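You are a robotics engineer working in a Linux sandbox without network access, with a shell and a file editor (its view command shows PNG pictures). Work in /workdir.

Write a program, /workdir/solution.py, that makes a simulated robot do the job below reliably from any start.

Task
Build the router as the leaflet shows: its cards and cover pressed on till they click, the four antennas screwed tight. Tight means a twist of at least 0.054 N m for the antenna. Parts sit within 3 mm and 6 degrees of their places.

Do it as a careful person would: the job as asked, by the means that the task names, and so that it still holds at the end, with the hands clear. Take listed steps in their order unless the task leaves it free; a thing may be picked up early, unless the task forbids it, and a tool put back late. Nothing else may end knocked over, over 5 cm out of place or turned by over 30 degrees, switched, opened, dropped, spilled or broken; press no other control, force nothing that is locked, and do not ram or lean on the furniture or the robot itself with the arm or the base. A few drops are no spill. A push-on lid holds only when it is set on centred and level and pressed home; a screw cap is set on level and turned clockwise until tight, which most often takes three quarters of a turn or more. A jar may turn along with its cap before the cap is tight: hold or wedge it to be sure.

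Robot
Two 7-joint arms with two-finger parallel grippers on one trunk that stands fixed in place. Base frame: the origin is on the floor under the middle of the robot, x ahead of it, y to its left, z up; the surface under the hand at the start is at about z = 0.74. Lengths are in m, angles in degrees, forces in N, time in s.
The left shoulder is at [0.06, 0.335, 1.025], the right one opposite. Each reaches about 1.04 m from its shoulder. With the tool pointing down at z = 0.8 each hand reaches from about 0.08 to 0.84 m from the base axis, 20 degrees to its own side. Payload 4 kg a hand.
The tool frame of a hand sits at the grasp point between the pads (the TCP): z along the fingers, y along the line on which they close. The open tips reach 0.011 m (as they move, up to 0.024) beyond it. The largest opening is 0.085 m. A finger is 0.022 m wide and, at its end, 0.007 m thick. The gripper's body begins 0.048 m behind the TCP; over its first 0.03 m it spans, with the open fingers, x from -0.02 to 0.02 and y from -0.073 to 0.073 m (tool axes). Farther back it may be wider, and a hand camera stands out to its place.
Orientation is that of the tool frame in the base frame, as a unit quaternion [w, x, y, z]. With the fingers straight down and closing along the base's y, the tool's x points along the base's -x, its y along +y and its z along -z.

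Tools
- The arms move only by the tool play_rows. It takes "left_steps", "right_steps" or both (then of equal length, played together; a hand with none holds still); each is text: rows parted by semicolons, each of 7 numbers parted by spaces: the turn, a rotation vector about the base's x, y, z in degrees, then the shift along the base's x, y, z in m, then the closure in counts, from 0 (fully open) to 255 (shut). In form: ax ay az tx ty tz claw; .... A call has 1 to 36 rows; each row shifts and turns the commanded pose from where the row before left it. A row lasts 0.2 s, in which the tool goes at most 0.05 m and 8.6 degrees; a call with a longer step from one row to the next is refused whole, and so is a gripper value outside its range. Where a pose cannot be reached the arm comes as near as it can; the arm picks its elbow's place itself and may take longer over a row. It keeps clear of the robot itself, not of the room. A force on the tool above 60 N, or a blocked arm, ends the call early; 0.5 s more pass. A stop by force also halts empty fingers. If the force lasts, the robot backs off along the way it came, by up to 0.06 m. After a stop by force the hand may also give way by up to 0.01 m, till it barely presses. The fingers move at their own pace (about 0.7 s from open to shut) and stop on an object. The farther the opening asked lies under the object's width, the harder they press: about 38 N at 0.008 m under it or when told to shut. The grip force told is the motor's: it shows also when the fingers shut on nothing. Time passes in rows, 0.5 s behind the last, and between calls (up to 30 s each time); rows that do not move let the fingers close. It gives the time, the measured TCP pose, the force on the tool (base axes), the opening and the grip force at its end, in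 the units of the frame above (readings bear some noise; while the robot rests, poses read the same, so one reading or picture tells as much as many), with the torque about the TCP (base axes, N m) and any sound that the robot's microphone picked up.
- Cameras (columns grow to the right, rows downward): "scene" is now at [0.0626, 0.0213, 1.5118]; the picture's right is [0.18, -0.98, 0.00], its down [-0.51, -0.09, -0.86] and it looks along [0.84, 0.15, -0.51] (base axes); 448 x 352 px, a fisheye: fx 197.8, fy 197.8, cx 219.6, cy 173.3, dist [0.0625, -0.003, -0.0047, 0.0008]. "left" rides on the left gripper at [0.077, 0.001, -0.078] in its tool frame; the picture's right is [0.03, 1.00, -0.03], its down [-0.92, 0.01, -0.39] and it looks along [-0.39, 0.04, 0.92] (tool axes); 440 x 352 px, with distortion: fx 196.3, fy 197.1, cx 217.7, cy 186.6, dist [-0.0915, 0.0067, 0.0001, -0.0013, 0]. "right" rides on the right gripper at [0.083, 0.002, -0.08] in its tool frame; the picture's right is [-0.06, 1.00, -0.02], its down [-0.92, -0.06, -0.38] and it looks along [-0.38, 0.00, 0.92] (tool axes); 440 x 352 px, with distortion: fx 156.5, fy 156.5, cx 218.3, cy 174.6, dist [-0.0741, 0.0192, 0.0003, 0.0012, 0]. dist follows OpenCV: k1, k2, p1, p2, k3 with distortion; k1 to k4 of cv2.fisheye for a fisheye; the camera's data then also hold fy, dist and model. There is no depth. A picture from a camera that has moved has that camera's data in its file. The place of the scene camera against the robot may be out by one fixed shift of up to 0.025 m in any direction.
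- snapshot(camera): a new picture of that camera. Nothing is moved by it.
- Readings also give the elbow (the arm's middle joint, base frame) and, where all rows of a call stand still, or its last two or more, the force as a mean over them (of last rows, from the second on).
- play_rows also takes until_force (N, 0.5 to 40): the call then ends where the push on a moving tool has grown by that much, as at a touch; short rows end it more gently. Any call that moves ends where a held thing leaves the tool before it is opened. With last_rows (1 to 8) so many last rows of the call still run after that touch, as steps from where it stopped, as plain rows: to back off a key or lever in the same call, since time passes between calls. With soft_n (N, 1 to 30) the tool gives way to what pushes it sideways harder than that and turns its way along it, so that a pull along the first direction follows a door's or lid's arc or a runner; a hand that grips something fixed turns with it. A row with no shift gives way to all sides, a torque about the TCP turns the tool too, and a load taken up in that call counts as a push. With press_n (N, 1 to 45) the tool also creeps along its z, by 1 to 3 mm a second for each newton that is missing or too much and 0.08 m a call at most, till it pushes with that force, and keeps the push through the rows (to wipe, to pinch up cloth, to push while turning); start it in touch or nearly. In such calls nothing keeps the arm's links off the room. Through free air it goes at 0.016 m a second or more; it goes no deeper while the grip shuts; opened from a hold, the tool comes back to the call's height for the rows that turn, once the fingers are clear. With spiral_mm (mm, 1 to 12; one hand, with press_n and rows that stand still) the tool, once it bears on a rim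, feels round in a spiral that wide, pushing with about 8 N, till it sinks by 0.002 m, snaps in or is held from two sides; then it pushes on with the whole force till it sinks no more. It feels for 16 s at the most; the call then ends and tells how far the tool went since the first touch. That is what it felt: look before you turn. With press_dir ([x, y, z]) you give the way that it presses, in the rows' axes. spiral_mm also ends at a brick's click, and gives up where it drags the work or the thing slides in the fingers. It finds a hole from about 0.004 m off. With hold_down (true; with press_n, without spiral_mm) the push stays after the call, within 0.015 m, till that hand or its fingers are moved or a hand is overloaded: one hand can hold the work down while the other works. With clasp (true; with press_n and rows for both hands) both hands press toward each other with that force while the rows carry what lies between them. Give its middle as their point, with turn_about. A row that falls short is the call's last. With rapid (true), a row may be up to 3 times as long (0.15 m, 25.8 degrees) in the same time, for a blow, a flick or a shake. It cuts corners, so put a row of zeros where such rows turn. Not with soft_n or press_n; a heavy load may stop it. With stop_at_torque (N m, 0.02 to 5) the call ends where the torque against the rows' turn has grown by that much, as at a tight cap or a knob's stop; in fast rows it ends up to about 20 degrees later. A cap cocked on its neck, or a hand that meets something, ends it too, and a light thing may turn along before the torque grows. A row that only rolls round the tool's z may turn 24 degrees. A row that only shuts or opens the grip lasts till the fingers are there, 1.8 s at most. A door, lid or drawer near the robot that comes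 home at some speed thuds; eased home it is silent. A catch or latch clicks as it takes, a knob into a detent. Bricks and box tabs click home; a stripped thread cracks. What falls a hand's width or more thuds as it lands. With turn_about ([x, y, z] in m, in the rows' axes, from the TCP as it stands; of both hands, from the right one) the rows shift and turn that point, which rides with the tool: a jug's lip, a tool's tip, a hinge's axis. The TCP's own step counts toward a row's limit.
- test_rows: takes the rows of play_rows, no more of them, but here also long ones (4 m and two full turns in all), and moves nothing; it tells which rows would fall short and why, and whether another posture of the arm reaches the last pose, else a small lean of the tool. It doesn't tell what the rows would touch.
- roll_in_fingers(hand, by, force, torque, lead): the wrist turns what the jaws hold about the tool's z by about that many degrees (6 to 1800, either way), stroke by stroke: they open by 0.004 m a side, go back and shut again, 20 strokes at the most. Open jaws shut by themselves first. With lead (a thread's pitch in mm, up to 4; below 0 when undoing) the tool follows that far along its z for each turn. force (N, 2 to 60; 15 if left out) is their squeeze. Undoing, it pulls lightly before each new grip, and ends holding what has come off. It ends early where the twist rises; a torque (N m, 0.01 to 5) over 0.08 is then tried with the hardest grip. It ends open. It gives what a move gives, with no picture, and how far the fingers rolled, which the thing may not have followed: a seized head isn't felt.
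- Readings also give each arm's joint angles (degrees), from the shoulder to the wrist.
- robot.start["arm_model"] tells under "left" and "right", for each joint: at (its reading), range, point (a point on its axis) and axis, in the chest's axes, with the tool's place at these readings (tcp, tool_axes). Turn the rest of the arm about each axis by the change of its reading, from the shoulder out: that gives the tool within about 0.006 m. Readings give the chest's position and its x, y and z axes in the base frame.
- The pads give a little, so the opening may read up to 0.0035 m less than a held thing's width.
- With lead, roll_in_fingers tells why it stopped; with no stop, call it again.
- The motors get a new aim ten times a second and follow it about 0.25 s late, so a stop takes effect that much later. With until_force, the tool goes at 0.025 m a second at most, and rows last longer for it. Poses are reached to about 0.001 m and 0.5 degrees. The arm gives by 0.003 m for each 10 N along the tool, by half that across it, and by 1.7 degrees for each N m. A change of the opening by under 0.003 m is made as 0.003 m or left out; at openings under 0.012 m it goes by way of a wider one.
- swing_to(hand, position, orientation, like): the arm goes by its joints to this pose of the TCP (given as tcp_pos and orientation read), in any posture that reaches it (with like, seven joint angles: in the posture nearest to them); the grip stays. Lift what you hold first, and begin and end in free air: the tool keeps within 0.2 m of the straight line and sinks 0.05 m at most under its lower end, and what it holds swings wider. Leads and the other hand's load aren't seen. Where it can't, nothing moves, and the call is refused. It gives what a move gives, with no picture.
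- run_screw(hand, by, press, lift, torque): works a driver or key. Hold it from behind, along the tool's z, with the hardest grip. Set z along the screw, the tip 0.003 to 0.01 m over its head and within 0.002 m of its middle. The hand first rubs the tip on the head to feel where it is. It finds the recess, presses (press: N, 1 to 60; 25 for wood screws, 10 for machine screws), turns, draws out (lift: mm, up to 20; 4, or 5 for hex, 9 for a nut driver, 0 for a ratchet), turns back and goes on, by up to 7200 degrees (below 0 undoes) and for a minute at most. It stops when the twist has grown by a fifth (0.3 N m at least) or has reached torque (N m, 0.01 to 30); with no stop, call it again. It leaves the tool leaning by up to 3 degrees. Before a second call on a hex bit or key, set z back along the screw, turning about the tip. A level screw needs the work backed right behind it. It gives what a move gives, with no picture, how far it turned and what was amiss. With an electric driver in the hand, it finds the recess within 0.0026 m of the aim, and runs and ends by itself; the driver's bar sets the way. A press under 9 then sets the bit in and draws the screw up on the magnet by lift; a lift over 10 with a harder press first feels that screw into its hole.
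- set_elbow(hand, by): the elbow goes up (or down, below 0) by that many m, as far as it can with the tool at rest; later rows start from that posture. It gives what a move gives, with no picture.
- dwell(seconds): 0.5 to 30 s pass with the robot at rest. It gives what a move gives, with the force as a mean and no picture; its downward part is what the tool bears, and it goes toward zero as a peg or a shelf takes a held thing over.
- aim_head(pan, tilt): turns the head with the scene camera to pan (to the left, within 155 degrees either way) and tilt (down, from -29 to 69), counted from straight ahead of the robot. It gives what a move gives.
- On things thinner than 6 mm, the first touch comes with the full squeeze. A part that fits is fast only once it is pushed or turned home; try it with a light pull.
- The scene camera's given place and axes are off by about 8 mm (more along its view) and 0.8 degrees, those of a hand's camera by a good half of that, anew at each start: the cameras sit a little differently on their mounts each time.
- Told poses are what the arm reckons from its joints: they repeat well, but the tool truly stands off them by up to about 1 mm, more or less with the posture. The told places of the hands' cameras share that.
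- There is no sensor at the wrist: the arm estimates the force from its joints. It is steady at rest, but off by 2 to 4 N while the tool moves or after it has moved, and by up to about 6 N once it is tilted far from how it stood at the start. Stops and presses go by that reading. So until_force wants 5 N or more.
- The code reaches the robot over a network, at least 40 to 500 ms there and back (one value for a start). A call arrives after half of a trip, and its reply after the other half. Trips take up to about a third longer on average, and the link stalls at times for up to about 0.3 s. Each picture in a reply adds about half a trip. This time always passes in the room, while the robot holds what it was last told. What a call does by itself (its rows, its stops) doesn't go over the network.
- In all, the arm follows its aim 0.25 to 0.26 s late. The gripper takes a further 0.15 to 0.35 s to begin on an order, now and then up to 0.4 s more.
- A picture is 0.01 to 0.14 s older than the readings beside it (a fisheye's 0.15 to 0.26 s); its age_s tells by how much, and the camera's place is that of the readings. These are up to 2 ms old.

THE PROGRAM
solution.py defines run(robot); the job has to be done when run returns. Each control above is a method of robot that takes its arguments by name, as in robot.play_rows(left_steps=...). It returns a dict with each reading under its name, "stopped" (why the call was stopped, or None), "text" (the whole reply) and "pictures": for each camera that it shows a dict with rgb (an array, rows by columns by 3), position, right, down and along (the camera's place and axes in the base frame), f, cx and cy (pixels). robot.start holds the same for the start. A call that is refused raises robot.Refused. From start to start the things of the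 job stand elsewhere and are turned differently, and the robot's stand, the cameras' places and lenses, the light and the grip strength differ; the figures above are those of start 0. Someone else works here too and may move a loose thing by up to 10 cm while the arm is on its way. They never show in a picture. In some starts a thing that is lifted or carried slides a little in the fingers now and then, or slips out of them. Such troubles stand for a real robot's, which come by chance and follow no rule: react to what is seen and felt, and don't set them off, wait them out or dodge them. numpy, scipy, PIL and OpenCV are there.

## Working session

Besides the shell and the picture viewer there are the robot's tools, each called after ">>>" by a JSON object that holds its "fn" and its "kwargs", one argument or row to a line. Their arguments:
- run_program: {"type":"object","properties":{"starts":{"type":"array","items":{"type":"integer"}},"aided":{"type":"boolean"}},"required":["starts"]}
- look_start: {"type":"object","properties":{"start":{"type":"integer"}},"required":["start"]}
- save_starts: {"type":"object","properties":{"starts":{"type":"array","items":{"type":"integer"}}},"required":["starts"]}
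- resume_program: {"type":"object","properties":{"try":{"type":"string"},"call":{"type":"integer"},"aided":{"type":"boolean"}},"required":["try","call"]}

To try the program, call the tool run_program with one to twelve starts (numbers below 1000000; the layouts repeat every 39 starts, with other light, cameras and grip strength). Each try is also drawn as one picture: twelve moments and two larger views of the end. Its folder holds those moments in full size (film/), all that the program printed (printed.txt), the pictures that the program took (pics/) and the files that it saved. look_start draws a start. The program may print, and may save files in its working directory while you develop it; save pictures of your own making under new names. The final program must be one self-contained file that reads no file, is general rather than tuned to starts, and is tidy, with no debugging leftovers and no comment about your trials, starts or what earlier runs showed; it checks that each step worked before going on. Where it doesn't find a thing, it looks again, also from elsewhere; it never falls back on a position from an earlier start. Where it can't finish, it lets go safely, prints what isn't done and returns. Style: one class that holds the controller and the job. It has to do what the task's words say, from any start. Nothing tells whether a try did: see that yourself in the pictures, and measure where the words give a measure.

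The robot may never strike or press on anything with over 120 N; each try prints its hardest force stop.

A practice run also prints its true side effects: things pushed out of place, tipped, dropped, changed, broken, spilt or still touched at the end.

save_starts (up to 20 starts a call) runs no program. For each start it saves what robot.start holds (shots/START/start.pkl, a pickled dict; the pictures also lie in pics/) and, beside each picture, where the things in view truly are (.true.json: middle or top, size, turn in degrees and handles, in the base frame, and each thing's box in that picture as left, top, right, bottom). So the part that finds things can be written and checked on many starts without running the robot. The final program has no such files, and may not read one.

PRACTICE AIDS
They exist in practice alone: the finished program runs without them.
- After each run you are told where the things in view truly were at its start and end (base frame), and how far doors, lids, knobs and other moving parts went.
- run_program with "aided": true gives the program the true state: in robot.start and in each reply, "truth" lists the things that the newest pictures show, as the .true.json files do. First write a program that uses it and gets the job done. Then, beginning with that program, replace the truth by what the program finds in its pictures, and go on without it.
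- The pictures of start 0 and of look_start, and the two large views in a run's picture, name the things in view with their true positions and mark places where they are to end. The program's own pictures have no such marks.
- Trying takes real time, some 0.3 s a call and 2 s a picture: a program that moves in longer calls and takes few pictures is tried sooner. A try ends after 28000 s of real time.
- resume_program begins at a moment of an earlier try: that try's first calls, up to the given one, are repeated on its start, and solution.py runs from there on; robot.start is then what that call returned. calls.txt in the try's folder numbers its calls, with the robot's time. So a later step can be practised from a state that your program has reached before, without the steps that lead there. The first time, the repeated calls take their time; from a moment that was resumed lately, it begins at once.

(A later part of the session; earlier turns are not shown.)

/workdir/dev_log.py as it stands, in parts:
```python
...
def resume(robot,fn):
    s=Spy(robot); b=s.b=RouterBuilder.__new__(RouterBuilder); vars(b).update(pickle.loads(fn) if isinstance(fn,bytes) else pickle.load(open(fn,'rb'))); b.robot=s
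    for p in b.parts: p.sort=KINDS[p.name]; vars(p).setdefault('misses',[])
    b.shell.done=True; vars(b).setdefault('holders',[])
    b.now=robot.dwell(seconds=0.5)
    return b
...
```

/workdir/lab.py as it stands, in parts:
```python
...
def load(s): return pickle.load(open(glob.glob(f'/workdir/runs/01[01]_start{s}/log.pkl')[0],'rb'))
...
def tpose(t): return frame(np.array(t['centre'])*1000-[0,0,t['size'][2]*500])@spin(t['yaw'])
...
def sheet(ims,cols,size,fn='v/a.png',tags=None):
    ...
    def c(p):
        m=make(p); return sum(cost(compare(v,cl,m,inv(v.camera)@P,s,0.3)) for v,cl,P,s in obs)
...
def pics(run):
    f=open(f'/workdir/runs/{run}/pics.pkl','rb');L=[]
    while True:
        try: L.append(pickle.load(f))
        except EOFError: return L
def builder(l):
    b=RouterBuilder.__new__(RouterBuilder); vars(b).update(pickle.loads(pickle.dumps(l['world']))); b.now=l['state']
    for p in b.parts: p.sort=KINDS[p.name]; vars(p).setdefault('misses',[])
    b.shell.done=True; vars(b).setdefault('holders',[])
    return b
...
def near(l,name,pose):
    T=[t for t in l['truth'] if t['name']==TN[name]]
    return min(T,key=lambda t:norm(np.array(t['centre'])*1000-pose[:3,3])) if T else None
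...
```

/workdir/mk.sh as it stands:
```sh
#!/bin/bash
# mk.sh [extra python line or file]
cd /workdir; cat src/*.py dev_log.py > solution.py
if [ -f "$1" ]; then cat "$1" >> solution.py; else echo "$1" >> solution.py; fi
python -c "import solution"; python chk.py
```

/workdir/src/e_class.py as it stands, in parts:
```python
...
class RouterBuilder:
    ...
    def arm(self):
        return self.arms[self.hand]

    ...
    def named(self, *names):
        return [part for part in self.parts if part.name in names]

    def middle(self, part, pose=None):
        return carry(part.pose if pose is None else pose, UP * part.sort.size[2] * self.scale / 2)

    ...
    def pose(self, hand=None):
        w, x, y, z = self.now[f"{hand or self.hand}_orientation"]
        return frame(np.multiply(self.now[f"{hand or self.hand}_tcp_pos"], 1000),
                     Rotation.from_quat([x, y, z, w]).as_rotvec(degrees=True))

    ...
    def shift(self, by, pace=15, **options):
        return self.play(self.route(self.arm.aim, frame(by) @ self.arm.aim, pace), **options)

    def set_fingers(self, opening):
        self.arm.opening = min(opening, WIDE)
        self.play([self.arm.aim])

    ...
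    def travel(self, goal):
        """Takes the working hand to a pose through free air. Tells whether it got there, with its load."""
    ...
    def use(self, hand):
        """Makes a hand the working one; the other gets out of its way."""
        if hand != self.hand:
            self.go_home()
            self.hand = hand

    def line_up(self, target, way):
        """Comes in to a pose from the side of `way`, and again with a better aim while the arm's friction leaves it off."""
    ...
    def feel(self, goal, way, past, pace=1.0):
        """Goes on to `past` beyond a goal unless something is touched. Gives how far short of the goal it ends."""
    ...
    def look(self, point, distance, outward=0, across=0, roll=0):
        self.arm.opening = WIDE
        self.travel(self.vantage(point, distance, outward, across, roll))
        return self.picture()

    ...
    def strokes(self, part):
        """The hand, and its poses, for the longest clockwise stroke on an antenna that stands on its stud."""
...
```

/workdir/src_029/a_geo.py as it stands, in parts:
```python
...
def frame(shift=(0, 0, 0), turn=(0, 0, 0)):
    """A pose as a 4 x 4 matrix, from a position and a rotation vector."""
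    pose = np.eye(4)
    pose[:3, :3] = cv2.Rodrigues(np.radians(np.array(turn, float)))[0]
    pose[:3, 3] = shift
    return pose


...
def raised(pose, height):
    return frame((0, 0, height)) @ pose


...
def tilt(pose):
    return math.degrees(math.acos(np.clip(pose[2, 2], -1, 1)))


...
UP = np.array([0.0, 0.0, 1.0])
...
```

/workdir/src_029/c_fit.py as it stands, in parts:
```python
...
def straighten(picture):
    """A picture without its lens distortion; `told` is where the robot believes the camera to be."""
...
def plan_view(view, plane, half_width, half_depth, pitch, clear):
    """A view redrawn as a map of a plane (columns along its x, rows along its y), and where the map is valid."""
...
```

>>> {"fn": "run_program", "kwargs": {
  "starts": [21,85,125,163],
  "aided": true
}}

```text
start 21: the program ran to its end; ended at 233 s after 89 calls; force stops 0; side effects: none; picture: runs/030_start21/film.png
truly, at the start (base frame, m): main board middle [0.484, -0.102, 0.758], turned -82.0 degrees; copper heat sink middle [0.748, -0.066, 0.755], turned 102.0 degrees; small heat sink middle [0.806, -0.256, 0.753], turned -62.0 degrees; small heat sink middle [0.708, -0.311, 0.745], turned -74.0 degrees; cooling fan middle [0.667, -0.228, 0.752], turned 150.0 degrees; backup battery middle [0.588, -0.324, 0.747], turned -84.0 degrees; light guide middle [0.76, -0.155, 0.756], turned 142.0 degrees; blue radio card middle [0.616, -0.202, 0.75], turned -78.0 degrees; red radio card middle [0.663, -0.087, 0.75], turned -90.0 degrees; yellow radio card middle [0.785, -0.197, 0.75], turned 1.0 degrees; router cover middle [0.511, 0.398, 0.761], turned -86.0 degrees; antenna middle [0.633, 0.497, 0.814], turned 1.0 degrees; antenna middle [0.664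, 0.462, 0.814], turned 73.0 degrees; antenna middle [0.659, 0.374, 0.814], turned -55.0 degrees; antenna middle [0.679, 0.326, 0.814], turned -84.0 degrees; teal router board middle [0.607, 0.125, 0.749], turned -84.0 degrees
truly, at the end (base frame, m): main board middle [0.484, -0.102, 0.758], turned -82.0 degrees; copper heat sink middle [0.748, -0.066, 0.755], turned 102.0 degrees; small heat sink middle [0.806, -0.256, 0.753], turned -62.0 degrees; small heat sink middle [0.708, -0.311, 0.745], turned -74.0 degrees; cooling fan middle [0.667, -0.228, 0.752], turned 150.0 degrees; backup battery middle [0.588, -0.324, 0.747], turned -84.0 degrees; light guide middle [0.76, -0.155, 0.756], turned 142.0 degrees; blue radio card middle [0.616, -0.202, 0.75], turned -78.0 degrees; red radio card middle [0.663, -0.087, 0.75], turned -90.0 degrees; yellow radio card middle [0.785, -0.197, 0.75], turned 1.0 degrees; router cover middle [0.511, 0.398, 0.761], turned -86.0 degrees; antenna middle [0.633, 0.497, 0.814], turned 1.0 degrees; antenna middle [0.664, 0.462, 0.814], turned 73.0 degrees; antenna middle [0.659, 0.374, 0.814], turned -55.0 degrees; antenna middle [0.679, 0.326, 0.814], turned -84.0 degrees
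Stopped: dev stop.
Not done: main board, battery, blue card, red card, yellow card, copper heat sink, fan, light guide, small heat sink, small heat sink, cover, antenna, antenna, antenna, antenna.
wall 320 sim 233 pics 39

start 85: the program ran to its end; ended at 215 s after 80 calls; force stops 0; side effects: none; picture: runs/030_start85/film.png
truly, at the start (base frame, m): main board middle [0.486, -0.33, 0.753], turned 92.0 degrees; copper heat sink middle [0.68, -0.293, 0.747], turned -57.0 degrees; small heat sink middle [0.764, -0.373, 0.738], turned 149.0 degrees; small heat sink middle [0.745, -0.469, 0.742], turned -153.0 degrees; cooling fan middle [0.61, -0.34, 0.745], turned 157.0 degrees; backup battery middle [0.68, -0.441, 0.748], turned 93.0 degrees; light guide middle [0.638, -0.219, 0.748], turned -63.0 degrees; blue radio card middle [0.566, -0.289, 0.743], turned -80.0 degrees; red radio card middle [0.565, -0.233, 0.743], turned 172.0 degrees; yellow radio card middle [0.592, -0.433, 0.743], turned 175.0 degrees; router cover middle [0.5, 0.214, 0.753], turned -90.0 degrees; antenna middle [0.635, 0.29, 0.804], turned -31.0 degrees; antenna middle [0.639, 0.262, 0.804], turned -15.0 degrees; antenna middle [0.64, 0.185, 0.804], turned -172.0 degrees; antenna middle [0.656, 0.135, 0.804], turned -88.0 degrees; teal router board middle [0.575, -0.053, 0.742], turned -88.0 degrees
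truly, at the end (base frame, m): main board middle [0.486, -0.33, 0.753], turned 92.0 degrees; copper heat sink middle [0.68, -0.293, 0.747], turned -57.0 degrees; cooling fan middle [0.61, -0.34, 0.745], turned 157.0 degrees; backup battery middle [0.68, -0.441, 0.748], turned 93.0 degrees; light guide middle [0.638, -0.219, 0.748], turned -63.0 degrees; blue radio card middle [0.566, -0.289, 0.743], turned -80.0 degrees; red radio card middle [0.565, -0.233, 0.743], turned 172.0 degrees; yellow radio card middle [0.592, -0.433, 0.743], turned 175.0 degrees; router cover middle [0.5, 0.214, 0.753], turned -90.0 degrees; antenna middle [0.635, 0.29, 0.804], turned -31.0 degrees; antenna middle [0.639, 0.262, 0.804], turned -15.0 degrees; antenna middle [0.64, 0.185, 0.804], turned -172.0 degrees; antenna middle [0.656, 0.135, 0.804], turned -88.0 degrees
Stopped: dev stop.
Not done: main board, battery, blue card, red card, yellow card, copper heat sink, fan, light guide, small heat sink, small heat sink, cover, antenna, antenna, antenna, antenna.
wall 300 sim 215 pics 36

start 125: the program ran to its end; ended at 174 s after 74 calls; force stops 0; side effects: none; picture: runs/030_start125/film.png
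truly, at the start (base frame, m): main board middle [0.566, -0.426, 0.764], turned 153.0 degrees; copper heat sink middle [0.714, -0.179, 0.765], turned 25.0 degrees; small heat sink middle [0.785, -0.302, 0.764], turned -160.0 degrees; small heat sink middle [0.851, -0.229, 0.756], turned -92.0 degrees; cooling fan middle [0.646, -0.367, 0.762], turned 171.0 degrees; backup battery middle [0.723, -0.266, 0.766], turned -64.0 degrees; light guide middle [0.558, -0.268, 0.766], turned 69.0 degrees; blue radio card middle [0.894, -0.278, 0.753], turned 163.0 degrees; red radio card middle [0.552, -0.211, 0.761], turned 16.0 degrees; yellow radio card middle [0.665, -0.3, 0.761], turned -18.0 degrees; router cover middle [0.549, 0.26, 0.772], turned -88.0 degrees; antenna middle [0.707, 0.346, 0.823], turned -29.0 degrees; antenna middle [0.687, 0.281, 0.823], turned -129.0 degrees; antenna middle [0.682, 0.254, 0.823], turned -169.0 degrees; antenna middle [0.711, 0.185, 0.823], turned -86.0 degrees; teal router board middle [0.634, -0.01, 0.76], turned -86.0 degrees
truly, at the end (base frame, m): main board middle [0.566, -0.426, 0.764], turned 153.0 degrees; copper heat sink middle [0.714, -0.179, 0.765], turned 25.0 degrees; cooling fan middle [0.646, -0.367, 0.762], turned 171.0 degrees; backup battery middle [0.723, -0.266, 0.766], turned -64.0 degrees; light guide middle [0.558, -0.268, 0.766], turned 69.0 degrees; red radio card middle [0.552, -0.211, 0.761], turned 16.0 degrees; router cover middle [0.549, 0.26, 0.772], turned -88.0 degrees; antenna middle [0.707, 0.346, 0.823], turned -29.0 degrees; antenna middle [0.687, 0.281, 0.823], turned -129.0 degrees; antenna middle [0.682, 0.254, 0.823], turned -169.0 degrees; antenna middle [0.711, 0.185, 0.823],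 turned -86.0 degrees
Stopped: dev stop.
Not done: main board, battery, blue card, red card, yellow card, copper heat sink, fan, light guide, small heat sink, small heat sink, cover, antenna, antenna, antenna, antenna.
wall 273 sim 174 pics 33

start 163: the program ran to its end; ended at 228 s after 89 calls; force stops 0; side effects: none; picture: runs/030_start163/film.png
truly, at the start (base frame, m): main board middle [0.486, -0.33, 0.753], turned 92.0 degrees; copper heat sink middle [0.68, -0.293, 0.747], turned -57.0 degrees; small heat sink middle [0.764, -0.373, 0.738], turned 149.0 degrees; small heat sink middle [0.745, -0.469, 0.742], turned -153.0 degrees; cooling fan middle [0.61, -0.34, 0.745], turned 157.0 degrees; backup battery middle [0.68, -0.441, 0.748], turned 93.0 degrees; light guide middle [0.638, -0.219, 0.748], turned -63.0 degrees; blue radio card middle [0.566, -0.289, 0.743], turned -80.0 degrees; red radio card middle [0.565, -0.233, 0.743], turned 172.0 degrees; yellow radio card middle [0.592, -0.433, 0.743], turned 175.0 degrees; router cover middle [0.5, 0.214, 0.753], turned -90.0 degrees; antenna middle [0.635, 0.29, 0.804], turned -31.0 degrees; antenna middle [0.639, 0.262, 0.804], turned -15.0 degrees; antenna middle [0.64, 0.185, 0.804], turned -172.0 degrees; antenna middle [0.656, 0.135, 0.804], turned -88.0 degrees; teal router board middle [0.575, -0.053, 0.742], turned -88.0 degrees
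truly, at the end (base frame, m): main board middle [0.486, -0.33, 0.753], turned 92.0 degrees; copper heat sink middle [0.68, -0.293, 0.747], turned -57.0 degrees; small heat sink middle [0.764, -0.373, 0.738], turned 149.0 degrees; small heat sink middle [0.745, -0.469, 0.742], turned -153.0 degrees; cooling fan middle [0.61, -0.34, 0.745], turned 157.0 degrees; backup battery middle [0.68, -0.441, 0.748], turned 93.0 degrees; light guide middle [0.638, -0.219, 0.748], turned -63.0 degrees; blue radio card middle [0.566, -0.289, 0.743], turned -80.0 degrees; red radio card middle [0.565, -0.233, 0.743], turned 172.0 degrees; yellow radio card middle [0.592, -0.433, 0.743], turned 175.0 degrees; router cover middle [0.5, 0.214, 0.753], turned -90.0 degrees; antenna middle [0.635, 0.29, 0.804], turned -31.0 degrees; antenna middle [0.639, 0.262, 0.804], turned -15.0 degrees; antenna middle [0.64, 0.185, 0.804], turned -172.0 degrees; antenna middle [0.656, 0.135, 0.804], turned -88.0 degrees
Stopped: dev stop.
Not done: main board, battery, blue card, red card, yellow card, copper heat sink, fan, light guide, small heat sink, small heat sink, cover, antenna, antenna, antenna, antenna.
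wall 329 sim 228 pics 39
```

```bash
cd /workdir && cat > t74.py <<'E'
from lab import *
for d in sorted(glob.glob('/workdir/runs/030_*')):
    run=d.split('/')[-1]; L=pics(run); TT={'truth':[t for l in L for t in l['truth']]}
    w=pickle.load(open(glob.glob(d+'/state_*')[0],'rb'))
    print(run,' '.join('%s %.1f'%(p.name[:3],norm((tpose(near(TT,p.name,p.pose))-p.pose)[:3,3])) for p in w['parts'][1:]))
E
python t74.py; cat src/a_geo.py | head -30; grep -n "ante@\|=== install antenna" runs/029_start22/moves.txt; tail -5 runs/029_start22/calls.txt | cut -c1-150
```

```text
030_start125 mai 1.9 bat 1.2 blu 1.4 red 1.7 yel 0.7 cop 1.8 fan 1.5 lig 0.8 sma 1.3 sma 1.1 cov 2.2 ant 1.4 ant 0.8 ant 0.7 ant 0.6
030_start163 mai 1.7 bat 1.6 blu 1.3 red 1.2 yel 1.3 cop 1.0 fan 1.8 lig 1.9 sma 5.6 sma 0.7 cov 0.9 ant 1.2 ant 1.5 ant 1.3 ant 1.5
030_start21 mai 1.8 bat 1.2 blu 0.8 red 0.7 yel 1.4 cop 1.7 fan 1.8 lig 1.7 sma 1.5 sma 0.9 cov 1.5 ant 1.8 ant 1.8 ant 1.7 ant 1.8
030_start85 mai 2.1 bat 1.3 blu 1.7 red 1.8 yel 1.6 cop 1.0 fan 2.5 lig 1.7 sma 1.4 sma 7.0 cov 1.4 ant 1.5 ant 1.9 ant 1.3 ant 1.3
"""Builds the router that the leaflet shows. Lengths are in mm, angles in degrees, forces in N."""
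import contextlib
import functools
import itertools
import math
from types import SimpleNamespace as Record

import cv2
import numpy as np
from numpy.linalg import inv, norm
from scipy.sparse import csr_matrix
from scipy.spatial.transform import Rotation


# ---------------------------------------------------------------- geometry

def frame(shift=(0, 0, 0), turn=(0, 0, 0)):
    """A pose as a 4 x 4 matrix, from a position and a rotation vector."""
    pose = np.eye(4)
    pose[:3, :3] = cv2.Rodrigues(np.radians(np.array(turn, float)))[0]
    pose[:3, 3] = shift
    return pose


def spin(angle):
    return frame(turn=(0, 0, angle))


def nod(angle):
    return frame(turn=(0, angle, 0))
389:[431 p121 t847] === install antenna wall 1350
430:[535 p129 t1101] === install antenna wall 1716
471:[650 p137 t1385] === install antenna wall 2131
512:[760 p145 t1654] === install antenna wall 2573
850 1905.9 s play_rows
851 1907.2 s play_rows
852 1910.7 s play_rows
853 1911.7 s play_rows
854 1913.8 s swing_to
```

```bash
cd /workdir && grep -l -i "crack" runs/02*/moves.txt | wc -l; sed -n 405,430p runs/029_start22/moves.txt | cut -c1-200 | grep -v "play_"; python - <<'E'
s=open('/workdir/runs/029_start22/state_535.pkl','rb').read()
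import zlib,base64
open('/workdir/x_tight.py','w').write('''
import zlib,base64
ST=zlib.decompress(base64.b64decode(%r))
def run(robot):
    b=resume(robot,ST); s=b.robot
    p=[q for q in b.named('antenna') if q.done][0]
    hand,poses=b.strokes(p); b.use(hand); mid=poses[len(poses)//2]
    def tr():
        b.look(b.middle(p),230)
        return [(t['yaw'],t['centre']) for t in s.truth if t['name']=='antenna' and norm(np.array(t['centre'][:2])*1000-p.pose[:2,3])<9]
    print('lean',180-tilt(mid),'before',tr())
    for tq,force in ((0.06,15),(0.078,20)):
        b.arm.opening=26
        b.travel(raised(mid,40)); b.line_up(raised(mid,30),UP); b.feel(mid,UP,0,4)
        b.now=r=robot.roll_in_fingers(hand=hand,by=120,force=force,torque=tq,lead=0.7)
        print(tq,{k:v for k,v in r.items() if not k.startswith(('left_','right_','chest','head','text','pictures','truth'))})
        b.arm.aim=b.pose(); b.set_fingers(26); b.shift(UP*45)
        print(tr())
'''%base64.b64encode(zlib.compress(s)))
E
bash mk.sh x_tight.py; grep -H "strokes" runs/029_start*/moves.txt | awk '{print $1,$5,$6,$7}' | cut -c15- | sed 's,/moves.txt,,' | tr '\n' ';'
```

```text
0
[455 p126 t896] lower True
[463 p129 t906] refine antenna 0.78 3 [707. -90. 764.] err [-0.5 -0.4 -1.1] yaw 1.9 tilt 0.0/0
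[463 p129 t906] check_base [ 0.01 -0.22  0.01] err [ 1.1 -0.5 -1.7] yaw 0.1 tilt 0.1/0
[463 p129 t906] sits antenna True [ 0.13 -1.61 -0.  ] 0.0 -0.2
[463 p129 t906] strokes right 20 10
[466 p129 t914]     swing l {}  {} F [-0.6, 1.0, 2.3] M [-0.34, -0.04, 0.12] [ 400.   420.3 1050. ] w 0.0852 0.0
[468 p129 t920] feel [ 0.3   0.78  0.77 -0.33  0.05 -0.17]
[470 p129 t924] press antenna True proud 0.67 []
[475 p129 t933] line_up [-0.23  0.    0.13  0.04  0.04  0.25]
[476 p129 t935] feel [-0.03  0.2  -0.87  0.02  0.15  0.25]
[512 p129 t1042] feel [-0.2   0.78 -1.83  0.17 -0.21  0.18]
[514 p129 t1045] press antenna True proud -1.83 []
[516 p129 t1048] line_up [ 0.07  0.2  -0.07 -0.19  0.23 -0.11]
[517 p129 t1051] feel [ 0.27 -0.7   0.23 -0.19  0.23 -0.11]
[533 p129 t1098] feel [ 0.3   0.28 -1.63 -0.09 -0.02 -0.05]
[535 p129 t1101] press antenna True proud -1.63 []
[535 p129 t1101] screw antenna True
[535 p129 t1101] === install antenna wall 1716
159:[477 right 26 0;159:[573 right 26 0;159:[666 left 26 0;159:[780 left 26 0;161:[506 left 26 0;161:[595 left 26 0;161:[687 left 26 0;161:[782 left 26 0;163:[460 right 26 0;163:[557 right 26 0;163:[656 right 26 0;163:[750 left 26 0;20:[450 right 26 0;20:[544 left 26 0;20:[638 left 26 0;20:[729 left 26 0;21:[767 left 18 20;21:[869 left 20 10;21:[974 left 26 0;21:[1064 left 26 0;22:[463 right 20 10;22:[566 right 18 20;22:[680 left 18 20;22:[790 left 26 0;23:[459 right 26 0;23:[549 right 26 0;23:[650 right 26 0;23:[742 right 20 20;24:[452 right 26 0;24:[550 left 26 0;24:[645 left 26 0;24:[739 left 26 0;25:[506 left 12 20;25:[636 left 16 20;25:[749 left 18 20;25:[918 left 26 0;26:[496 left 14 20;26:[617 left 16 20;26:[729 left 18 20;26:[833 left 20 10;
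```

```bash
cd /workdir && grep "=== install antenna" runs/029_start20/moves.txt; N=$(grep "=== install antenna" runs/029_start20/moves.txt | sed -n 2p | sed 's/\[\([0-9]*\).*/\1/'); python - $N <<'E'
import sys,re,zlib,base64
s=open('/workdir/runs/029_start20/state_%s.pkl'%sys.argv[1],'rb').read()
t=open('/workdir/x_tight.py').read()
t=re.sub(r"b64decode\(b'.*?'\)",lambda m:"b64decode(%r)"%base64.b64encode(zlib.compress(s)),t)
open('/workdir/x_tight.py','w').write(t); print(sys.argv[1])
E
bash mk.sh x_tight.py
```

```text
[420 p121 t766] === install antenna wall 1294
[513 p129 t994] === install antenna wall 1618
[606 p137 t1223] === install antenna wall 1936
[701 p145 t1468] === install antenna wall 2263
513
```

>>> {"fn": "resume_program", "kwargs": {
  "try": "029_start20",
  "call": 513,
  "aided": true
}}

```text
start 20: the program ran to its end; ended at 1044 s after 23 calls; force stops 0; side effects: none; picture: runs/031_start20/film.png
truly, at the start (base frame, m): main board middle [0.418, -0.418, 0.766], turned 105.0 degrees; copper heat sink middle [0.617, -0.449, 0.762], turned -17.0 degrees; small heat sink middle [0.729, -0.451, 0.757], turned -172.0 degrees; small heat sink middle [0.691, -0.377, 0.764], turned 109.0 degrees; cooling fan middle [0.546, -0.384, 0.763], turned 30.0 degrees; backup battery middle [0.529, -0.297, 0.766], turned -11.0 degrees; light guide middle [0.612, -0.291, 0.767], turned 15.0 degrees; blue radio card middle [0.671, -0.244, 0.762], turned 26.0 degrees; red radio card middle [0.539, -0.217, 0.762], turned 104.0 degrees; yellow radio card middle [0.676, -0.3, 0.762], turned -47.0 degrees; router cover middle [0.44, 0.254, 0.772], turned -88.0 degrees; antenna middle [0.578, 0.377, 0.824], turned 8.0 degrees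; antenna middle [0.574, 0.313, 0.824], turned 143.0 degrees; antenna middle [0.595, 0.261, 0.824], turned -60.0 degrees; antenna middle [0.602, 0.179, 0.824], turned -86.0 degrees; router shell middle [0.562, -0.013, 0.77], turned -86.0 degrees
truly, at the end (base frame, m): main board middle [0.558, 0.01, 0.774], turned -86.0 degrees; copper heat sink middle [0.529, 0.067, 0.777], turned 93.0 degrees; small heat sink middle [0.535, -0.016, 0.776], turned -86.0 degrees; small heat sink middle [0.58, -0.055, 0.776], turned 94.0 degrees; cooling fan middle [0.536, -0.057, 0.774], turned 94.0 degrees; backup battery middle [0.565, -0.103, 0.776], turned 94.0 degrees; light guide middle [0.499, 0.007, 0.778], turned 94.0 degrees; blue radio card middle [0.578, 0.072, 0.773], turned 94.0 degrees; red radio card middle [0.581, 0.028, 0.773], turned 94.0 degrees; yellow radio card middle [0.583, -0.015, 0.773], turned -86.0 degrees; router cover middle [0.552, -0.013, 0.789], turned -86.0 degrees; antenna middle [0.579, 0.377, 0.824], turned 8.0 degrees; antenna middle [0.574, 0.313, 0.824], turned 143.0 degrees; antenna middle [0.595, 0.261, 0.824], turned -60.0 degrees; antenna middle [0.633, -0.096, 0.841], turned -142.0 degrees; router shell middle [0.563, -0.013, 0.77], turned -86.0 degrees
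lean 0.0 before [(-145.0, [0.633, -0.096, 0.841])]
0.06 {'stopped': 'the twist at the wrist rose to the torque asked for', 'time_s': 1019.2, 'fingers rolled': 1.0, 'strokes': 2}
[(-143.0, [0.633, -0.096, 0.841])]
0.078 {'stopped': 'the twist at the wrist rose to the torque asked for', 'time_s': 1039.8, 'fingers rolled': 1.0, 'strokes': 2}
[(-142.0, [0.633, -0.096, 0.841])]
```

```bash
cd /workdir && sed -n 30,150p src/a_geo.py; cat src/b_shapes.py; sed -n 1,58p src/c_fit.py; sed -n 274,290p src/e_class.py
```

```text
    return frame(turn=(0, angle, 0))


def raised(pose, height):
    return frame((0, 0, height)) @ pose


def placed(pose, position):
    return frame(position - pose[:3, 3]) @ pose


def twist(pose):
    """Position and rotation vector of a pose, as six numbers."""
    return np.r_[pose[:3, 3], Rotation.from_matrix(pose[:3, :3]).as_rotvec(degrees=True)]


def step_between(start, end):
    """Shift and turn from one pose to another, in the base's axes."""
    return np.r_[end[:3, 3] - start[:3, 3], twist(end @ inv(start))[3:]]


def carry(pose, points):
    return np.asarray(points, float) @ pose[:3, :3].T + pose[:3, 3]


def heading(vector):
    return math.degrees(math.atan2(vector[1], vector[0]))


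def tilt(pose):
    return math.degrees(math.acos(np.clip(pose[2, 2], -1, 1)))


def bend(start, end):
    """The shortest rotation that takes one unit vector to another, as a rotation vector."""
    axis = np.cross(start, end)
    return axis / (norm(axis) + 1e-12) * math.degrees(math.atan2(norm(axis), np.dot(start, end)))


def grounded(pose, size):
    """The pose of a part of some size that is turned about so and rests on a face, with its middle over the origin."""
    axis = np.abs(pose[2, :3]).argmax()
    pose = frame(turn=bend(pose[:3, axis] * np.sign(pose[2, axis]), UP)) @ pose
    return placed(pose, (size[axis] * UP - size[2] * pose[:3, 2]) / 2)


def rising(tool):
    """The steepest way up along which a hand's pads slide past what is between them."""
    way = UP - tool[:3, 1] * tool[2, 1]
    return way / norm(way)


def awkwardness(tool):
    """The cost of a hand's lean: forward is easiest, and backward, with the camera low, hardest."""
    lean = heading((-tool[2, 2], tool[2, 0]))
    return (lean / (20 if lean > 0 else 12)) ** 2 + 10 * tool[2, 1] ** 2


def fingertip(opening):
    """How far the fingertips reach beyond the TCP."""
    return math.sqrt(57.15 ** 2 - (opening / 2 - 5.1) ** 2) - 33


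HANDS = {"right": -1, "left": 1}
UP = np.array([0.0, 0.0, 1.0])
DOWN = nod(180)
WIDE = 85.0
CUBE = np.array(list(itertools.product((-1, 1), repeat=3)))


def block(*spans):
    """A box from its spans in x, y and z, as the matrix that takes the cube of +-1 to it."""
    box = np.diag([*np.ptp(spans, axis=1) / 2, 1])
    box[:3, 3] = np.mean(spans, axis=1)
    return box


def extent(box):
    """A box's middle, and half of its spans in x, y and z."""
    return box[:3, 3], np.abs(box[:3, :3]).sum(1)


def gaps(ours, theirs, enough=15.0):
    """How far each of our boxes stays from the nearest of theirs, up to `enough`; below 0 where they overlap."""
    nearest = np.full(ours.shape[:-2], float(enough))
    ours, theirs = ours.reshape(-1, 4, 4)[:, :3], theirs.reshape(-1, 4, 4)[:, :3]
    extents = np.abs(ours[:, None, :, :3]).sum(3) + np.abs(theirs[..., :3]).sum(2)
    one, other = np.nonzero((np.abs(ours[:, None, :, 3] - theirs[..., 3]) - extents).max(2) < enough)
    halves = np.concatenate([ours[one, :, :3], theirs[other, :, :3]], axis=2)
    edges = halves.swapaxes(1, 2)
    axes = np.concatenate([edges, np.cross(edges[:, :3, None], edges[:, None, 3:]).reshape(-1, 9, 3)], axis=1) + 1e-9
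    axes /= norm(axes, axis=2, keepdims=True)
    apart = np.abs(axes @ (ours[one] - theirs[other])[..., 3:])[..., 0] - np.abs(axes @ halves).sum(2)
    np.minimum.at(nearest.reshape(-1), one, apart.max(1))
    return nearest


def beyond(box, points):
    """For each of a box's six faces, whether all the points lie outside it, or nearly."""
    half = norm(box[:3, :3], axis=0)
    local = carry(inv(box), points) * half
    return np.r_[local.min(0), -local.max(0)] > np.tile(half, 2) - 4.5


def may_hide(box, other, eye):
    """Whether a box may stand between an eye and another box."""
    return not ((beyond(other, carry(box, CUBE)) & ~beyond(other, [eye])).any()
                or beyond(box, [*carry(other, CUBE), eye]).any())


@functools.cache
def gripper(opening):
    """The hand as boxes in the tool's frame: pads, their slanting backs, knuckles, body, wrist and camera."""
    tip = frame((0, opening / 2, fingertip(opening)))
    finger = [block((-11, 11), (0, 7.3), (-38, 0)), frame((0, 7.3, 0), (24, 0, 0)) @ block((-9, 9), (-7, 0), (-44, 0)),
              block((-14, 14), (-1, 25), (-62, -40))]
    return np.array([np.diag([1, side, 1, 1]) @ tip @ box for box in finger for side in (-1, 1)]
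                    + [block((-20, 20), (-74, 74), (-80, tip[2, 3] - 59)),
                       block((-42, 42), (-45, 45), (-330, -78)), block((40, 102), (-23, 23), (-108, -70))])


# ---------------------------------------------------------------- shapes

def oblong(width, depth, x=0, y=0):
    return np.array([[-width, -depth], [width, -depth], [width, depth], [-width, depth]]) / 2 + (x, y)


def circle(width, x=0, y=0):
    angles = np.radians(np.arange(0, 360, 30))
    return np.c_[np.cos(angles), np.sin(angles)] * width * 0.51 + (x, y)


def notched(width, depth, notch, x=0, y=0):
    ring = oblong(width, depth, x, y)
    return np.r_[ring[:2], ring[2] - [(0, notch), (notch, notch), (notch, 0)], ring[3:]]


def solid(*layers):
    """A drawable shape from upright prisms: (foot, top, the top's patch, the walls' patch, outlines).

    A patch is an area of one colour, named by that colour; walls that face different ways are patches of their own.
    """
    faces = []
    for foot, top, lid, wall, rings in layers:
        for ring in rings if wall else ():
            for a, b in zip(ring, np.roll(ring, -1, 0)):
                normal = np.array([b[1] - a[1], a[0] - b[0], 0]) / norm(b - a)
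                way = round(heading(normal) / 90) % 4 if len(ring) < 12 else 0
                faces.append(([np.array([[*a, foot], [*b, foot], [*b, top], [*a, top]])], normal, f"{wall} {way}"))
        if wall and foot == layers[0][0]:
            faces.append(([np.c_[ring, np.zeros(len(ring))] for ring in rings], -UP, f"{wall} under"))
        if lid:
            faces.append(([np.c_[ring, np.full(len(ring), top)] for ring in rings], UP, lid))
    outlines, normals, patches = zip(*faces)
    names = list(dict.fromkeys(("ground",) + patches))
    counter = itertools.count()
    rings = [[np.array([next(counter) for _ in ring]) for ring in face] for face in outlines]
    middles = np.array([face[0].mean(0) for face in outlines])
    normals, patch = np.array(normals), np.array([names.index(name) for name in patches])
    facing = [normals[patch == k].mean(0) * ("shaded" not in name) for k, name in enumerate(names) if k]
    return Record(points=np.vstack(sum(outlines, [])), rings=rings, first=[face[0][0] for face in rings],
                  normal=normals, middle=middles, level=(middles * normals).sum(1), names=names, patch=patch,
                  heights=np.array([face[0][[0, -1], 2] for face in outlines]), facing=np.array([UP, *facing]))


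def painted(height, *patterns):
    return [(height, height, patch, None, rings) for patch, *rings in patterns]


def card_shape(colour, length):
    can = [oblong(29.4, length - 0.6)]
    return solid((0, 0.1, None, "steel", can), (0.1, 3, colour + " base", colour, [oblong(30, length)]),
                 (3, 9, "white", "steel", can),
                 *painted(9, (colour, oblong(23.4, length - 8.6)), ("white stripe", oblong(18.5, length / 5 - 0.2))))


def sink_shape(colour, width, height, fins):
    return solid((0, 3.5, colour + " shaded", colour + " base", [oblong(width, width)]),
                 (3.5, height, colour, colour, [oblong(1.4, width - 0.3, x) for x in np.linspace(-1, 1, fins) * (width / 2 - 0.7)]))


def board_shape():
    pads, rims = [], []
    for patch, (width, depth, x, y) in SOCKETS.items():
        pads.append((patch, oblong(width + 1.1, depth + 1.1, x, y)))
        rims += [oblong(width + 4.1, depth + 4.1, x, y), pads[-1][1][::-1]]
    can = [oblong(21.7, 29.7, -14, -21)]
    return solid((0, 2, "green", "green", [notched(181, 102, 12)]), *painted(2.3, *pads),
                 (2.3, 5.4, "black", "black", rims), (2.3, 5.4, None, "steel", can), (5.4, 16, "white", "steel", can))


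def shell_shape():
    outline = oblong(248, 158.6)
    pockets = [notched(183, 104.3, 12, *BAY), oblong(38.5, 69.3, *BATTERY_POCKET), oblong(57.5, 11.4, *GUIDE_SLOT)]
    corner = np.array([(0, 0), (0, -17.5), (6.5, -17.5), (6.5, 6.5), (-17.5, 6.5), (-17.5, 0)]) + (125.5, 80.5)
    clamps = [(corner * (x, y))[::x * y] for x in (-1, 1) for y in (-1, 1)]
    return solid((0, 11.5, "black", "black", clamps), (0, 11.5, None, "white", [outline]),
                 (11.5, DECK, None, "white", [outline]),
                 *painted(FLOOR, ("white floor", *pockets[:2]), ("steel slot", pockets[2])),
                 (FLOOR, DECK, None, "white pocket", [ring[::-1] for ring in pockets]),
                 *painted(DECK, ("white", outline, *pockets)),
                 (DECK, LIP, "white lip", "white lip", [oblong(242, 128, 0, -12.2), oblong(238, 124, 0, -12.2)[::-1]]),
                 (DECK, 25.2, "yellow", "yellow", [circle(5, *stud) for stud in STUDS]))


def shell_blocks():
    decks = [((-124, 124), (47, 80)), ((-124, 124), (-80, -57.3)), ((-124, -115.8), (-80, 80)), ((67.2, 124), (-80, 80))]
    lips = [((-121, 121), (y, y + 2)) for y in (-76.2, 49.8)] + [((x, x + 2), (-76, 52)) for x in (-121, 119)]
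    clamps = [((108 * x, 132 * x), (63 * y, 87 * y), (0, 11.5)) for x in (-1, 1) for y in (-1, 1)]
    return [((-124, 124), (-80, 80), (0, FLOOR)), ((-96, 96), (65, 70.5), (DECK, 25.2)), *clamps,
            *[(*deck, (0, DECK)) for deck in decks], *[(*lip, (DECK, LIP)) for lip in lips]]


def kind(shape, size, base, seats, depth, lows, repeat=180, blocks=None, fixing=None, sway=(12, 12, 8)):
    """A kind of part. Its `seats` lie in the frame of its `base`, `depth` under their rims, and it looks the same
    every `repeat` degrees. The fingers take it by the last of its `blocks`, down to one of `lows` above its foot.
    `fixing` is how it is made fast, and `sway` how far it may be turned about its axes from a first guess."""
    whole = (-size[0] / 2, size[0] / 2), (-size[1] / 2, size[1] / 2), (0, size[2])
    return Record(shape=shape, size=np.array(size, float), box=block(*whole), base=base, seats=seats, depth=depth, lows=lows,
                  repeat=repeat, blocks=np.array([block(*spans) for spans in blocks or [whole]]), fixing=fixing, sway=sway)


def socketed(shape, height, patches, lows, **options):
    return kind(shape, (*SOCKETS[patches[0]][:2], height), "main board",
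                [(*SOCKETS[patch][2:], 2) for patch in patches], 3.4, lows, **options)


def pinch(tip, width, cost):
    """A grip, from a frame between the fingertips whose z points to the wrist."""
    return Record(tool=tip @ DOWN @ frame(-UP * fingertip(width)), width=width, cost=cost + width / 24)


def grips(sort, scale):
    """Ways to hold a kind of part from above, as poses of the tool in its frame."""
    found = []
    for turn, lean, low, aside in itertools.product(range(0, sort.repeat, 90), range(-30, 51, 10), sort.lows, (0, -0.45, 0.45)):
        middle, half = extent(spin(-turn) @ sort.blocks[-1] * scale)
        sine, cosine = nod(lean)[[0, 2], 2]
        if not aside or aside * lean >= 0 and half[0] > 9:
            tip = middle[0] + aside * min(half[0], 24) - 12 * sine * cosine, middle[1], low * scale + 11 * abs(sine)
            found.append(pinch(spin(turn) @ frame(tip) @ nod(lean), 2 * half[1], (low - sort.lows[0]) / 2 + 8 * abs(aside)))
    return found


def corner_grips(sort, scale):
    """Ways to hold a kind of part from all round, to turn it over."""
    found = []
    sides = [spin(turn) for turn in range(0, sort.repeat, 90)] + [frame(turn=(turn, 0, 0)) for turn in (-90, 90)]
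    for side, box, lean, bite in itertools.product(sides, sort.blocks, range(0, 360, 15), (8, 4)):
        middle, half = extent(inv(side) @ box * scale)
        way = nod(lean)[:3, 2].round(6)
        if half[1] < 36:
            tip = middle + np.sign(way) * np.maximum(1.5 + 11 * np.abs(way[::-1]) - half, half - bite)
            found.append(pinch(side @ frame(tip) @ nod(lean), 2 * half[1], 8 - bite / 2))
    return found


def rod_grips(sort, scale):
    """Ways to hold an antenna from the side, with a corner of the pads a little past its axis."""
    found = []
    for side, lean, share, (past, roll) in itertools.product((-1, 1), range(30, 151, 15), (0.18, 0.5, 0.8), ((4, 0), (2.5, 7.5))):
        tip = side * (11 * abs(nod(lean)[2, 2]) - past), 0, share * sort.size[2] * scale
        found.append(pinch(spin(roll) @ frame(tip) @ nod(side * lean), 12 * scale, 8 - past))
    return found


FIXED = 0.01
FLOOR, DECK, LIP = 9.8, 17.8, 23.0
BAY, BATTERY_POCKET, GUIDE_SLOT = (-24.3, -5.1), (95.3, -5.9), (-24.3, -66.8)
STUDS = [(x, 67.7) for x in (93, 31, -31, -93)]
SOCKETS = {"blue": (30, 42, -63.8, 25.9), "red": (30, 36, -17.8, 25.9), "yellow": (30, 30, 28.1, 25.9),
           "steel back": (22, 22, 70.1, 18.9), "steel front": (22, 22, 26.1, -26), "steel wide": (36, 36, -61.9, -26),
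           "grey": (30, 30, 69.1, -27)}
VENTS = [oblong(2.2, 32, x, y) for x in np.linspace(-109.1, 109.1, 32) for y in (-36, 36)]
KINDS = {
    "shell": kind(shell_shape(), (250, 160, LIP), None, [], 0, [], repeat=360, blocks=shell_blocks()),
    "main board": kind(board_shape(), (181, 102, 16), "shell", [(*BAY, FLOOR + 0.5)], 7.5, [7], repeat=360,
                       blocks=[((-90.5, 90.5), (-51, 51), (0, 5.4)), ((-25, -3), (-36, -6), (2, 16))]),
    "battery": kind(solid((2.5, 17, "purple edge", "purple", [oblong(35.8, 66.4)]),
                          *painted(19.2, ("purple", oblong(31, 61.5)), ("white", oblong(22.2, 40.2)), ("black", oblong(22.2, 6)))),
                    (37, 68, 19), "shell", [(*BATTERY_POCKET, FLOOR)], 8, [9.5, 13.7], fixing="push"),
    "blue card": socketed(card_shape("blue", 42), 9, ["blue"], [4.2], fixing="click"),
    "red card": socketed(card_shape("red", 36), 9, ["red"], [4.2], fixing="click"),
    "yellow card": socketed(card_shape("yellow", 30), 9, ["yellow"], [4.2], fixing="click"),
    "copper heat sink": socketed(sink_shape("copper", 36, 18, 9), 18, ["steel wide"], [9, 12]),
    "fan": socketed(solid((0, 12.1, "grey", "black", [oblong(29.4, 29.4)]), *painted(12.1, ("grey blades", circle(25))),
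                          *painted(12.6, ("steel", circle(11.5)))), 12, ["grey"], [5, 6.8], repeat=90),
    "light guide": kind(solid((0, 20, "cream", "cream", [oblong(55.8, 8.8)]),
                              *painted(20, ("lime", *[circle(4, x) for x in range(-22, 23, 11)]))),
                        (56, 9, 20), "shell", [(*GUIDE_SLOT, FLOOR + 2)], 6, [9, 12.5], fixing="push", sway=(0.3, 12, 8)),
    "small heat sink": socketed(sink_shape("steel", 22, 15, 6), 15, ["steel back", "steel front"], [7.5, 9.5]),
    "cover": kind(solid((0.5, 18.6, "grey", "grey", [oblong(247.5, 133)]), *painted(18.6, ("black", *VENTS)),
                        (18.6, 31, "grey handle", "grey handle", [oblong(124.5, 20.5)])),
                  (250, 136, 31), "shell", [(0, -12.2, DECK)], 5, [21], fixing="click",
                  blocks=[((-125, 125), (-68, 68), (0, 19)), ((-62, 62), (-10.3, 10.3), (19, 31))]),
    "antenna": kind(solid(*[(foot, top, "black 0", "black", [circle(width)])
                            for foot, top, width in ((0, 24, 12.9), (24, 136, 11.2), (136, 138.3, 9.5), (138.3, 140, 6))]),
                    (13, 13, 140), "shell", [(*stud, DECK + 3) for stud in STUDS], 5, [116], repeat=15,
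                    fixing="screw", sway=(3, 3, FIXED),
                    blocks=[((-6.5, 6.5), (-6.5, 6.5), (0, 105)), ((-6, 6), (-6, 6), (105, 140))]),
}
TABLE, MAT = block((-620, 620), (-280, 450), (-60, -8)), block((-440, 440), (-208, 132), (-60, 0))
INLAND = block((-570, 570), (-236, 400), (-60, -8))
RAILS = [block((x - 4, x + 4), (-176, -107), (0, 10)) for x in (232, 341)]
HOLDER = block((-10, 10), (-10, 10), (0, 14))
LEAFLET = frame((0, 125, 0), (55, 0, 0)) @ block((-330, 330), (0, 320), (-200, 0))
UNSEEN = block((-560, -150), (-210, 170), (0, 145))
SPOTS = [*itertools.product(range(-510, 511, 170), (-130, 100)), (-400, 310), (400, 310)]
FACES = [np.eye(4), nod(90), frame(turn=(90, 0, 0)), DOWN]
COLOURS = {"ground": (0, 0, 0), "white": (1, 1, 1.03), "steel": (0.85, 0.85, 0.88), "grey": (0.33, 0.32, 0.34),
           "black": (0.17, 0.17, 0.18), "cream": (1.02, 1.02, 0.92), "lime": (0.45, 0.8, 0.45), "green": (0.25, 0.52, 0.28),
           "blue": (0.22, 0.5, 0.95), "red": (0.95, 0.2, 0.17), "yellow": (1.05, 0.88, 0.25), "purple": (0.5, 0.37, 0.72),
           "copper": (0.85, 0.43, 0.17)}


# ---------------------------------------------------------------- matching shapes to pictures

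def camera_pose(picture):
    pose = frame(np.array(picture["position"]) * 1000)
    pose[:3, :3] = Rotation.from_matrix(np.c_[picture["right"], picture["down"], picture["along"]]).as_matrix()
    return pose


def softness_of(rgb):
    """By how many pixels a picture is blurred, judged by how much more blurring weakens its strongest edges."""
    sharp, soft = (np.hypot(*np.gradient(blur(rgb.mean(2), width))) for width in (0, 1.5))
    edges = soft >= np.percentile(soft, 98)
    loss = (sharp[edges] ** 2).sum() / ((soft[edges] ** 2).sum() + 1) - 1
    return math.sqrt(max(1.5 ** 2 / max(loss, 0.9) - 0.83, 0.36))


def straighten(picture):
    """A picture without its lens distortion; `told` is where the robot believes the camera to be."""
    height, width = picture["rgb"].shape[:2]
    focal, middle = picture["f"], np.array([width / 2 + 30, height / 2 + 24])
    lens = np.array([[focal, 0, picture["cx"]], [0, picture.get("fy", focal), picture["cy"]], [0, 0, 1]])
    pinhole = np.array([[focal, 0, middle[0]], [0, focal, middle[1]], [0, 0, 1]])
    u, v = cv2.initUndistortRectifyMap(lens, np.array(picture.get("dist", [0] * 5), float), None, pinhole,
                                       (width + 60, height + 48), cv2.CV_32FC1)
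    rgb = cv2.remap(picture["rgb"].astype(np.float32), u, v, cv2.INTER_CUBIC, borderMode=cv2.BORDER_REPLICATE)
    clear = ((u > 1) & (v > 1) & (u < width - 2) & (v < height - 2)).astype(np.uint8)
    told = camera_pose(picture)
    return Record(rgb=rgb, clear=clear, focal=focal, middle=middle, told=told, camera=told,
                  softness=softness_of(picture["rgb"]))


def project(view, points):
    seen = carry(inv(view.camera), points)
    return seen[..., :2] / np.maximum(seen[..., 2:], 5) * view.focal + view.middle


def plan_view(view, plane, half_width, half_depth, pitch, clear):
    """A view redrawn as a map of a plane (columns along its x, rows along its y), and where the map is valid."""
    x, y = np.meshgrid(np.arange(-half_width, half_width + pitch / 2, pitch),
                       np.arange(-half_depth, half_depth + pitch / 2, pitch))
    pixels = project(view, carry(plane, np.dstack([x, y, 0 * x]))).astype(np.float32)
    return (cv2.remap(view.rgb, pixels, None, cv2.INTER_CUBIC, borderMode=cv2.BORDER_REPLICATE),
            cv2.remap(clear, pixels, None, cv2.INTER_NEAREST))


def shadow(view, blocks):
    """The pixels of a view that these blocks cover."""
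    covered = np.zeros_like(view.clear)
    for box in blocks:
        corners = carry(box, CUBE)
        if carry(inv(view.camera), corners)[:, 2].max() > 5:
            cv2.fillConvexPoly(covered, cv2.convexHull(np.round(project(view, corners)).astype(np.int32)), 1)
    return covered


def blur(image, width):

    def sights(self, part, pose, views):
        """Pairs each view with the pixels in which nothing known can hide the part. In a socket only its top counts."""
        whole = pose @ self.zoom @ part.sort.box
        boxes = [box for other in self.others(part) for box in other.pose @ self.zoom @ other.sort.blocks]
        sights = [(view, view.clear & 1 - shadow(view, [box for box in boxes if may_hide(box, whole, view.camera[:3, 3])]))
                  for view in views]
        if part.name in INSIDE and self.near_seat(part, pose, 8) and tilt(pose) < 25:
            x, y, z = part.sort.size / (2, 2, 1) + ((-2, -2, -11) if part.name == "main board" else 4)
            top = pose @ self.zoom @ block((-x, x), (-y, y), (z - 5, z - 1))
            return [(view, clear & shadow(view, [top])) for view, clear in sights]
        return sights

    def resting(self, part, pose):
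        """The pose, flat on the table, on the mat or in its seat, that a part seen in about this pose would have."""
        middle = self.middle(part, pose)
        floor = self.mat[2, 3] - 8 * self.scale * (not self.over(MAT, middle))
```

```bash
cd /workdir && python - <<'E'
import ast,glob
src=''.join(open(f).read() for f in sorted(glob.glob('src/*.py'))); T=ast.parse(src)
use={n.attr for n in ast.walk(T) if isinstance(n,ast.Attribute) and isinstance(n.ctx,ast.Load)}
print('unused fields',{k.arg for n in ast.walk(T) if isinstance(n,ast.Call) and getattr(n.func,'id','')=='Record' for k in n.keywords}-use)
calls={}
for n in ast.walk(T):
    if isinstance(n,ast.Call): calls.setdefault(getattr(n.func,'id',None) or getattr(n.func,'attr',None),[]).append(n)
for f in ast.walk(T):
    if isinstance(f,ast.FunctionDef) and f.args.defaults:
        a=[x.arg for x in f.args.args if x.arg!='self']
        for i,x in enumerate(a):
            if i>=len(a)-len(f.args.defaults) and not any(len(c.args)>i or any(isinstance(s,ast.Starred) for s in c.args) or x in [k.arg for k in c.keywords] for c in calls.get(f.name,[])): print('never passed',f.name,x)
E
cat > t75.py <<'E'
from lab import *
ims=[];tags=[]
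for run in ['029_start%d'%s for s in (20,21,22,23,24,25,26,159,161)]:
    f=open(f'/workdir/runs/{run}/pics.pkl','rb');L=[pickle.load(f) for _ in range(16)]
    b=builder(L[15]); best=None
    for l in L[1:15]:
        v=straighten(l['pic']); v.camera=v.told@b.arms[l['cam']].mount
        im,ok=plan_view(v,b.mat@frame((0,215,0),(62,0,0))@frame((0,150,0)),330,190,1.3,v.clear)
        if best is None or ok.mean()>best[0]: best=ok.mean(),im[::-1]/np.percentile(im,97)*240
    ims.append(best[1]);tags.append(run[4:])
sheet(ims,3,(510,295),'v/a.png',tags)
E
python t75.py
```

```text
unused fields {'rest', 'doubt', 'tones', 'edges', 'matches', 'area'}
never passed fit guess
```

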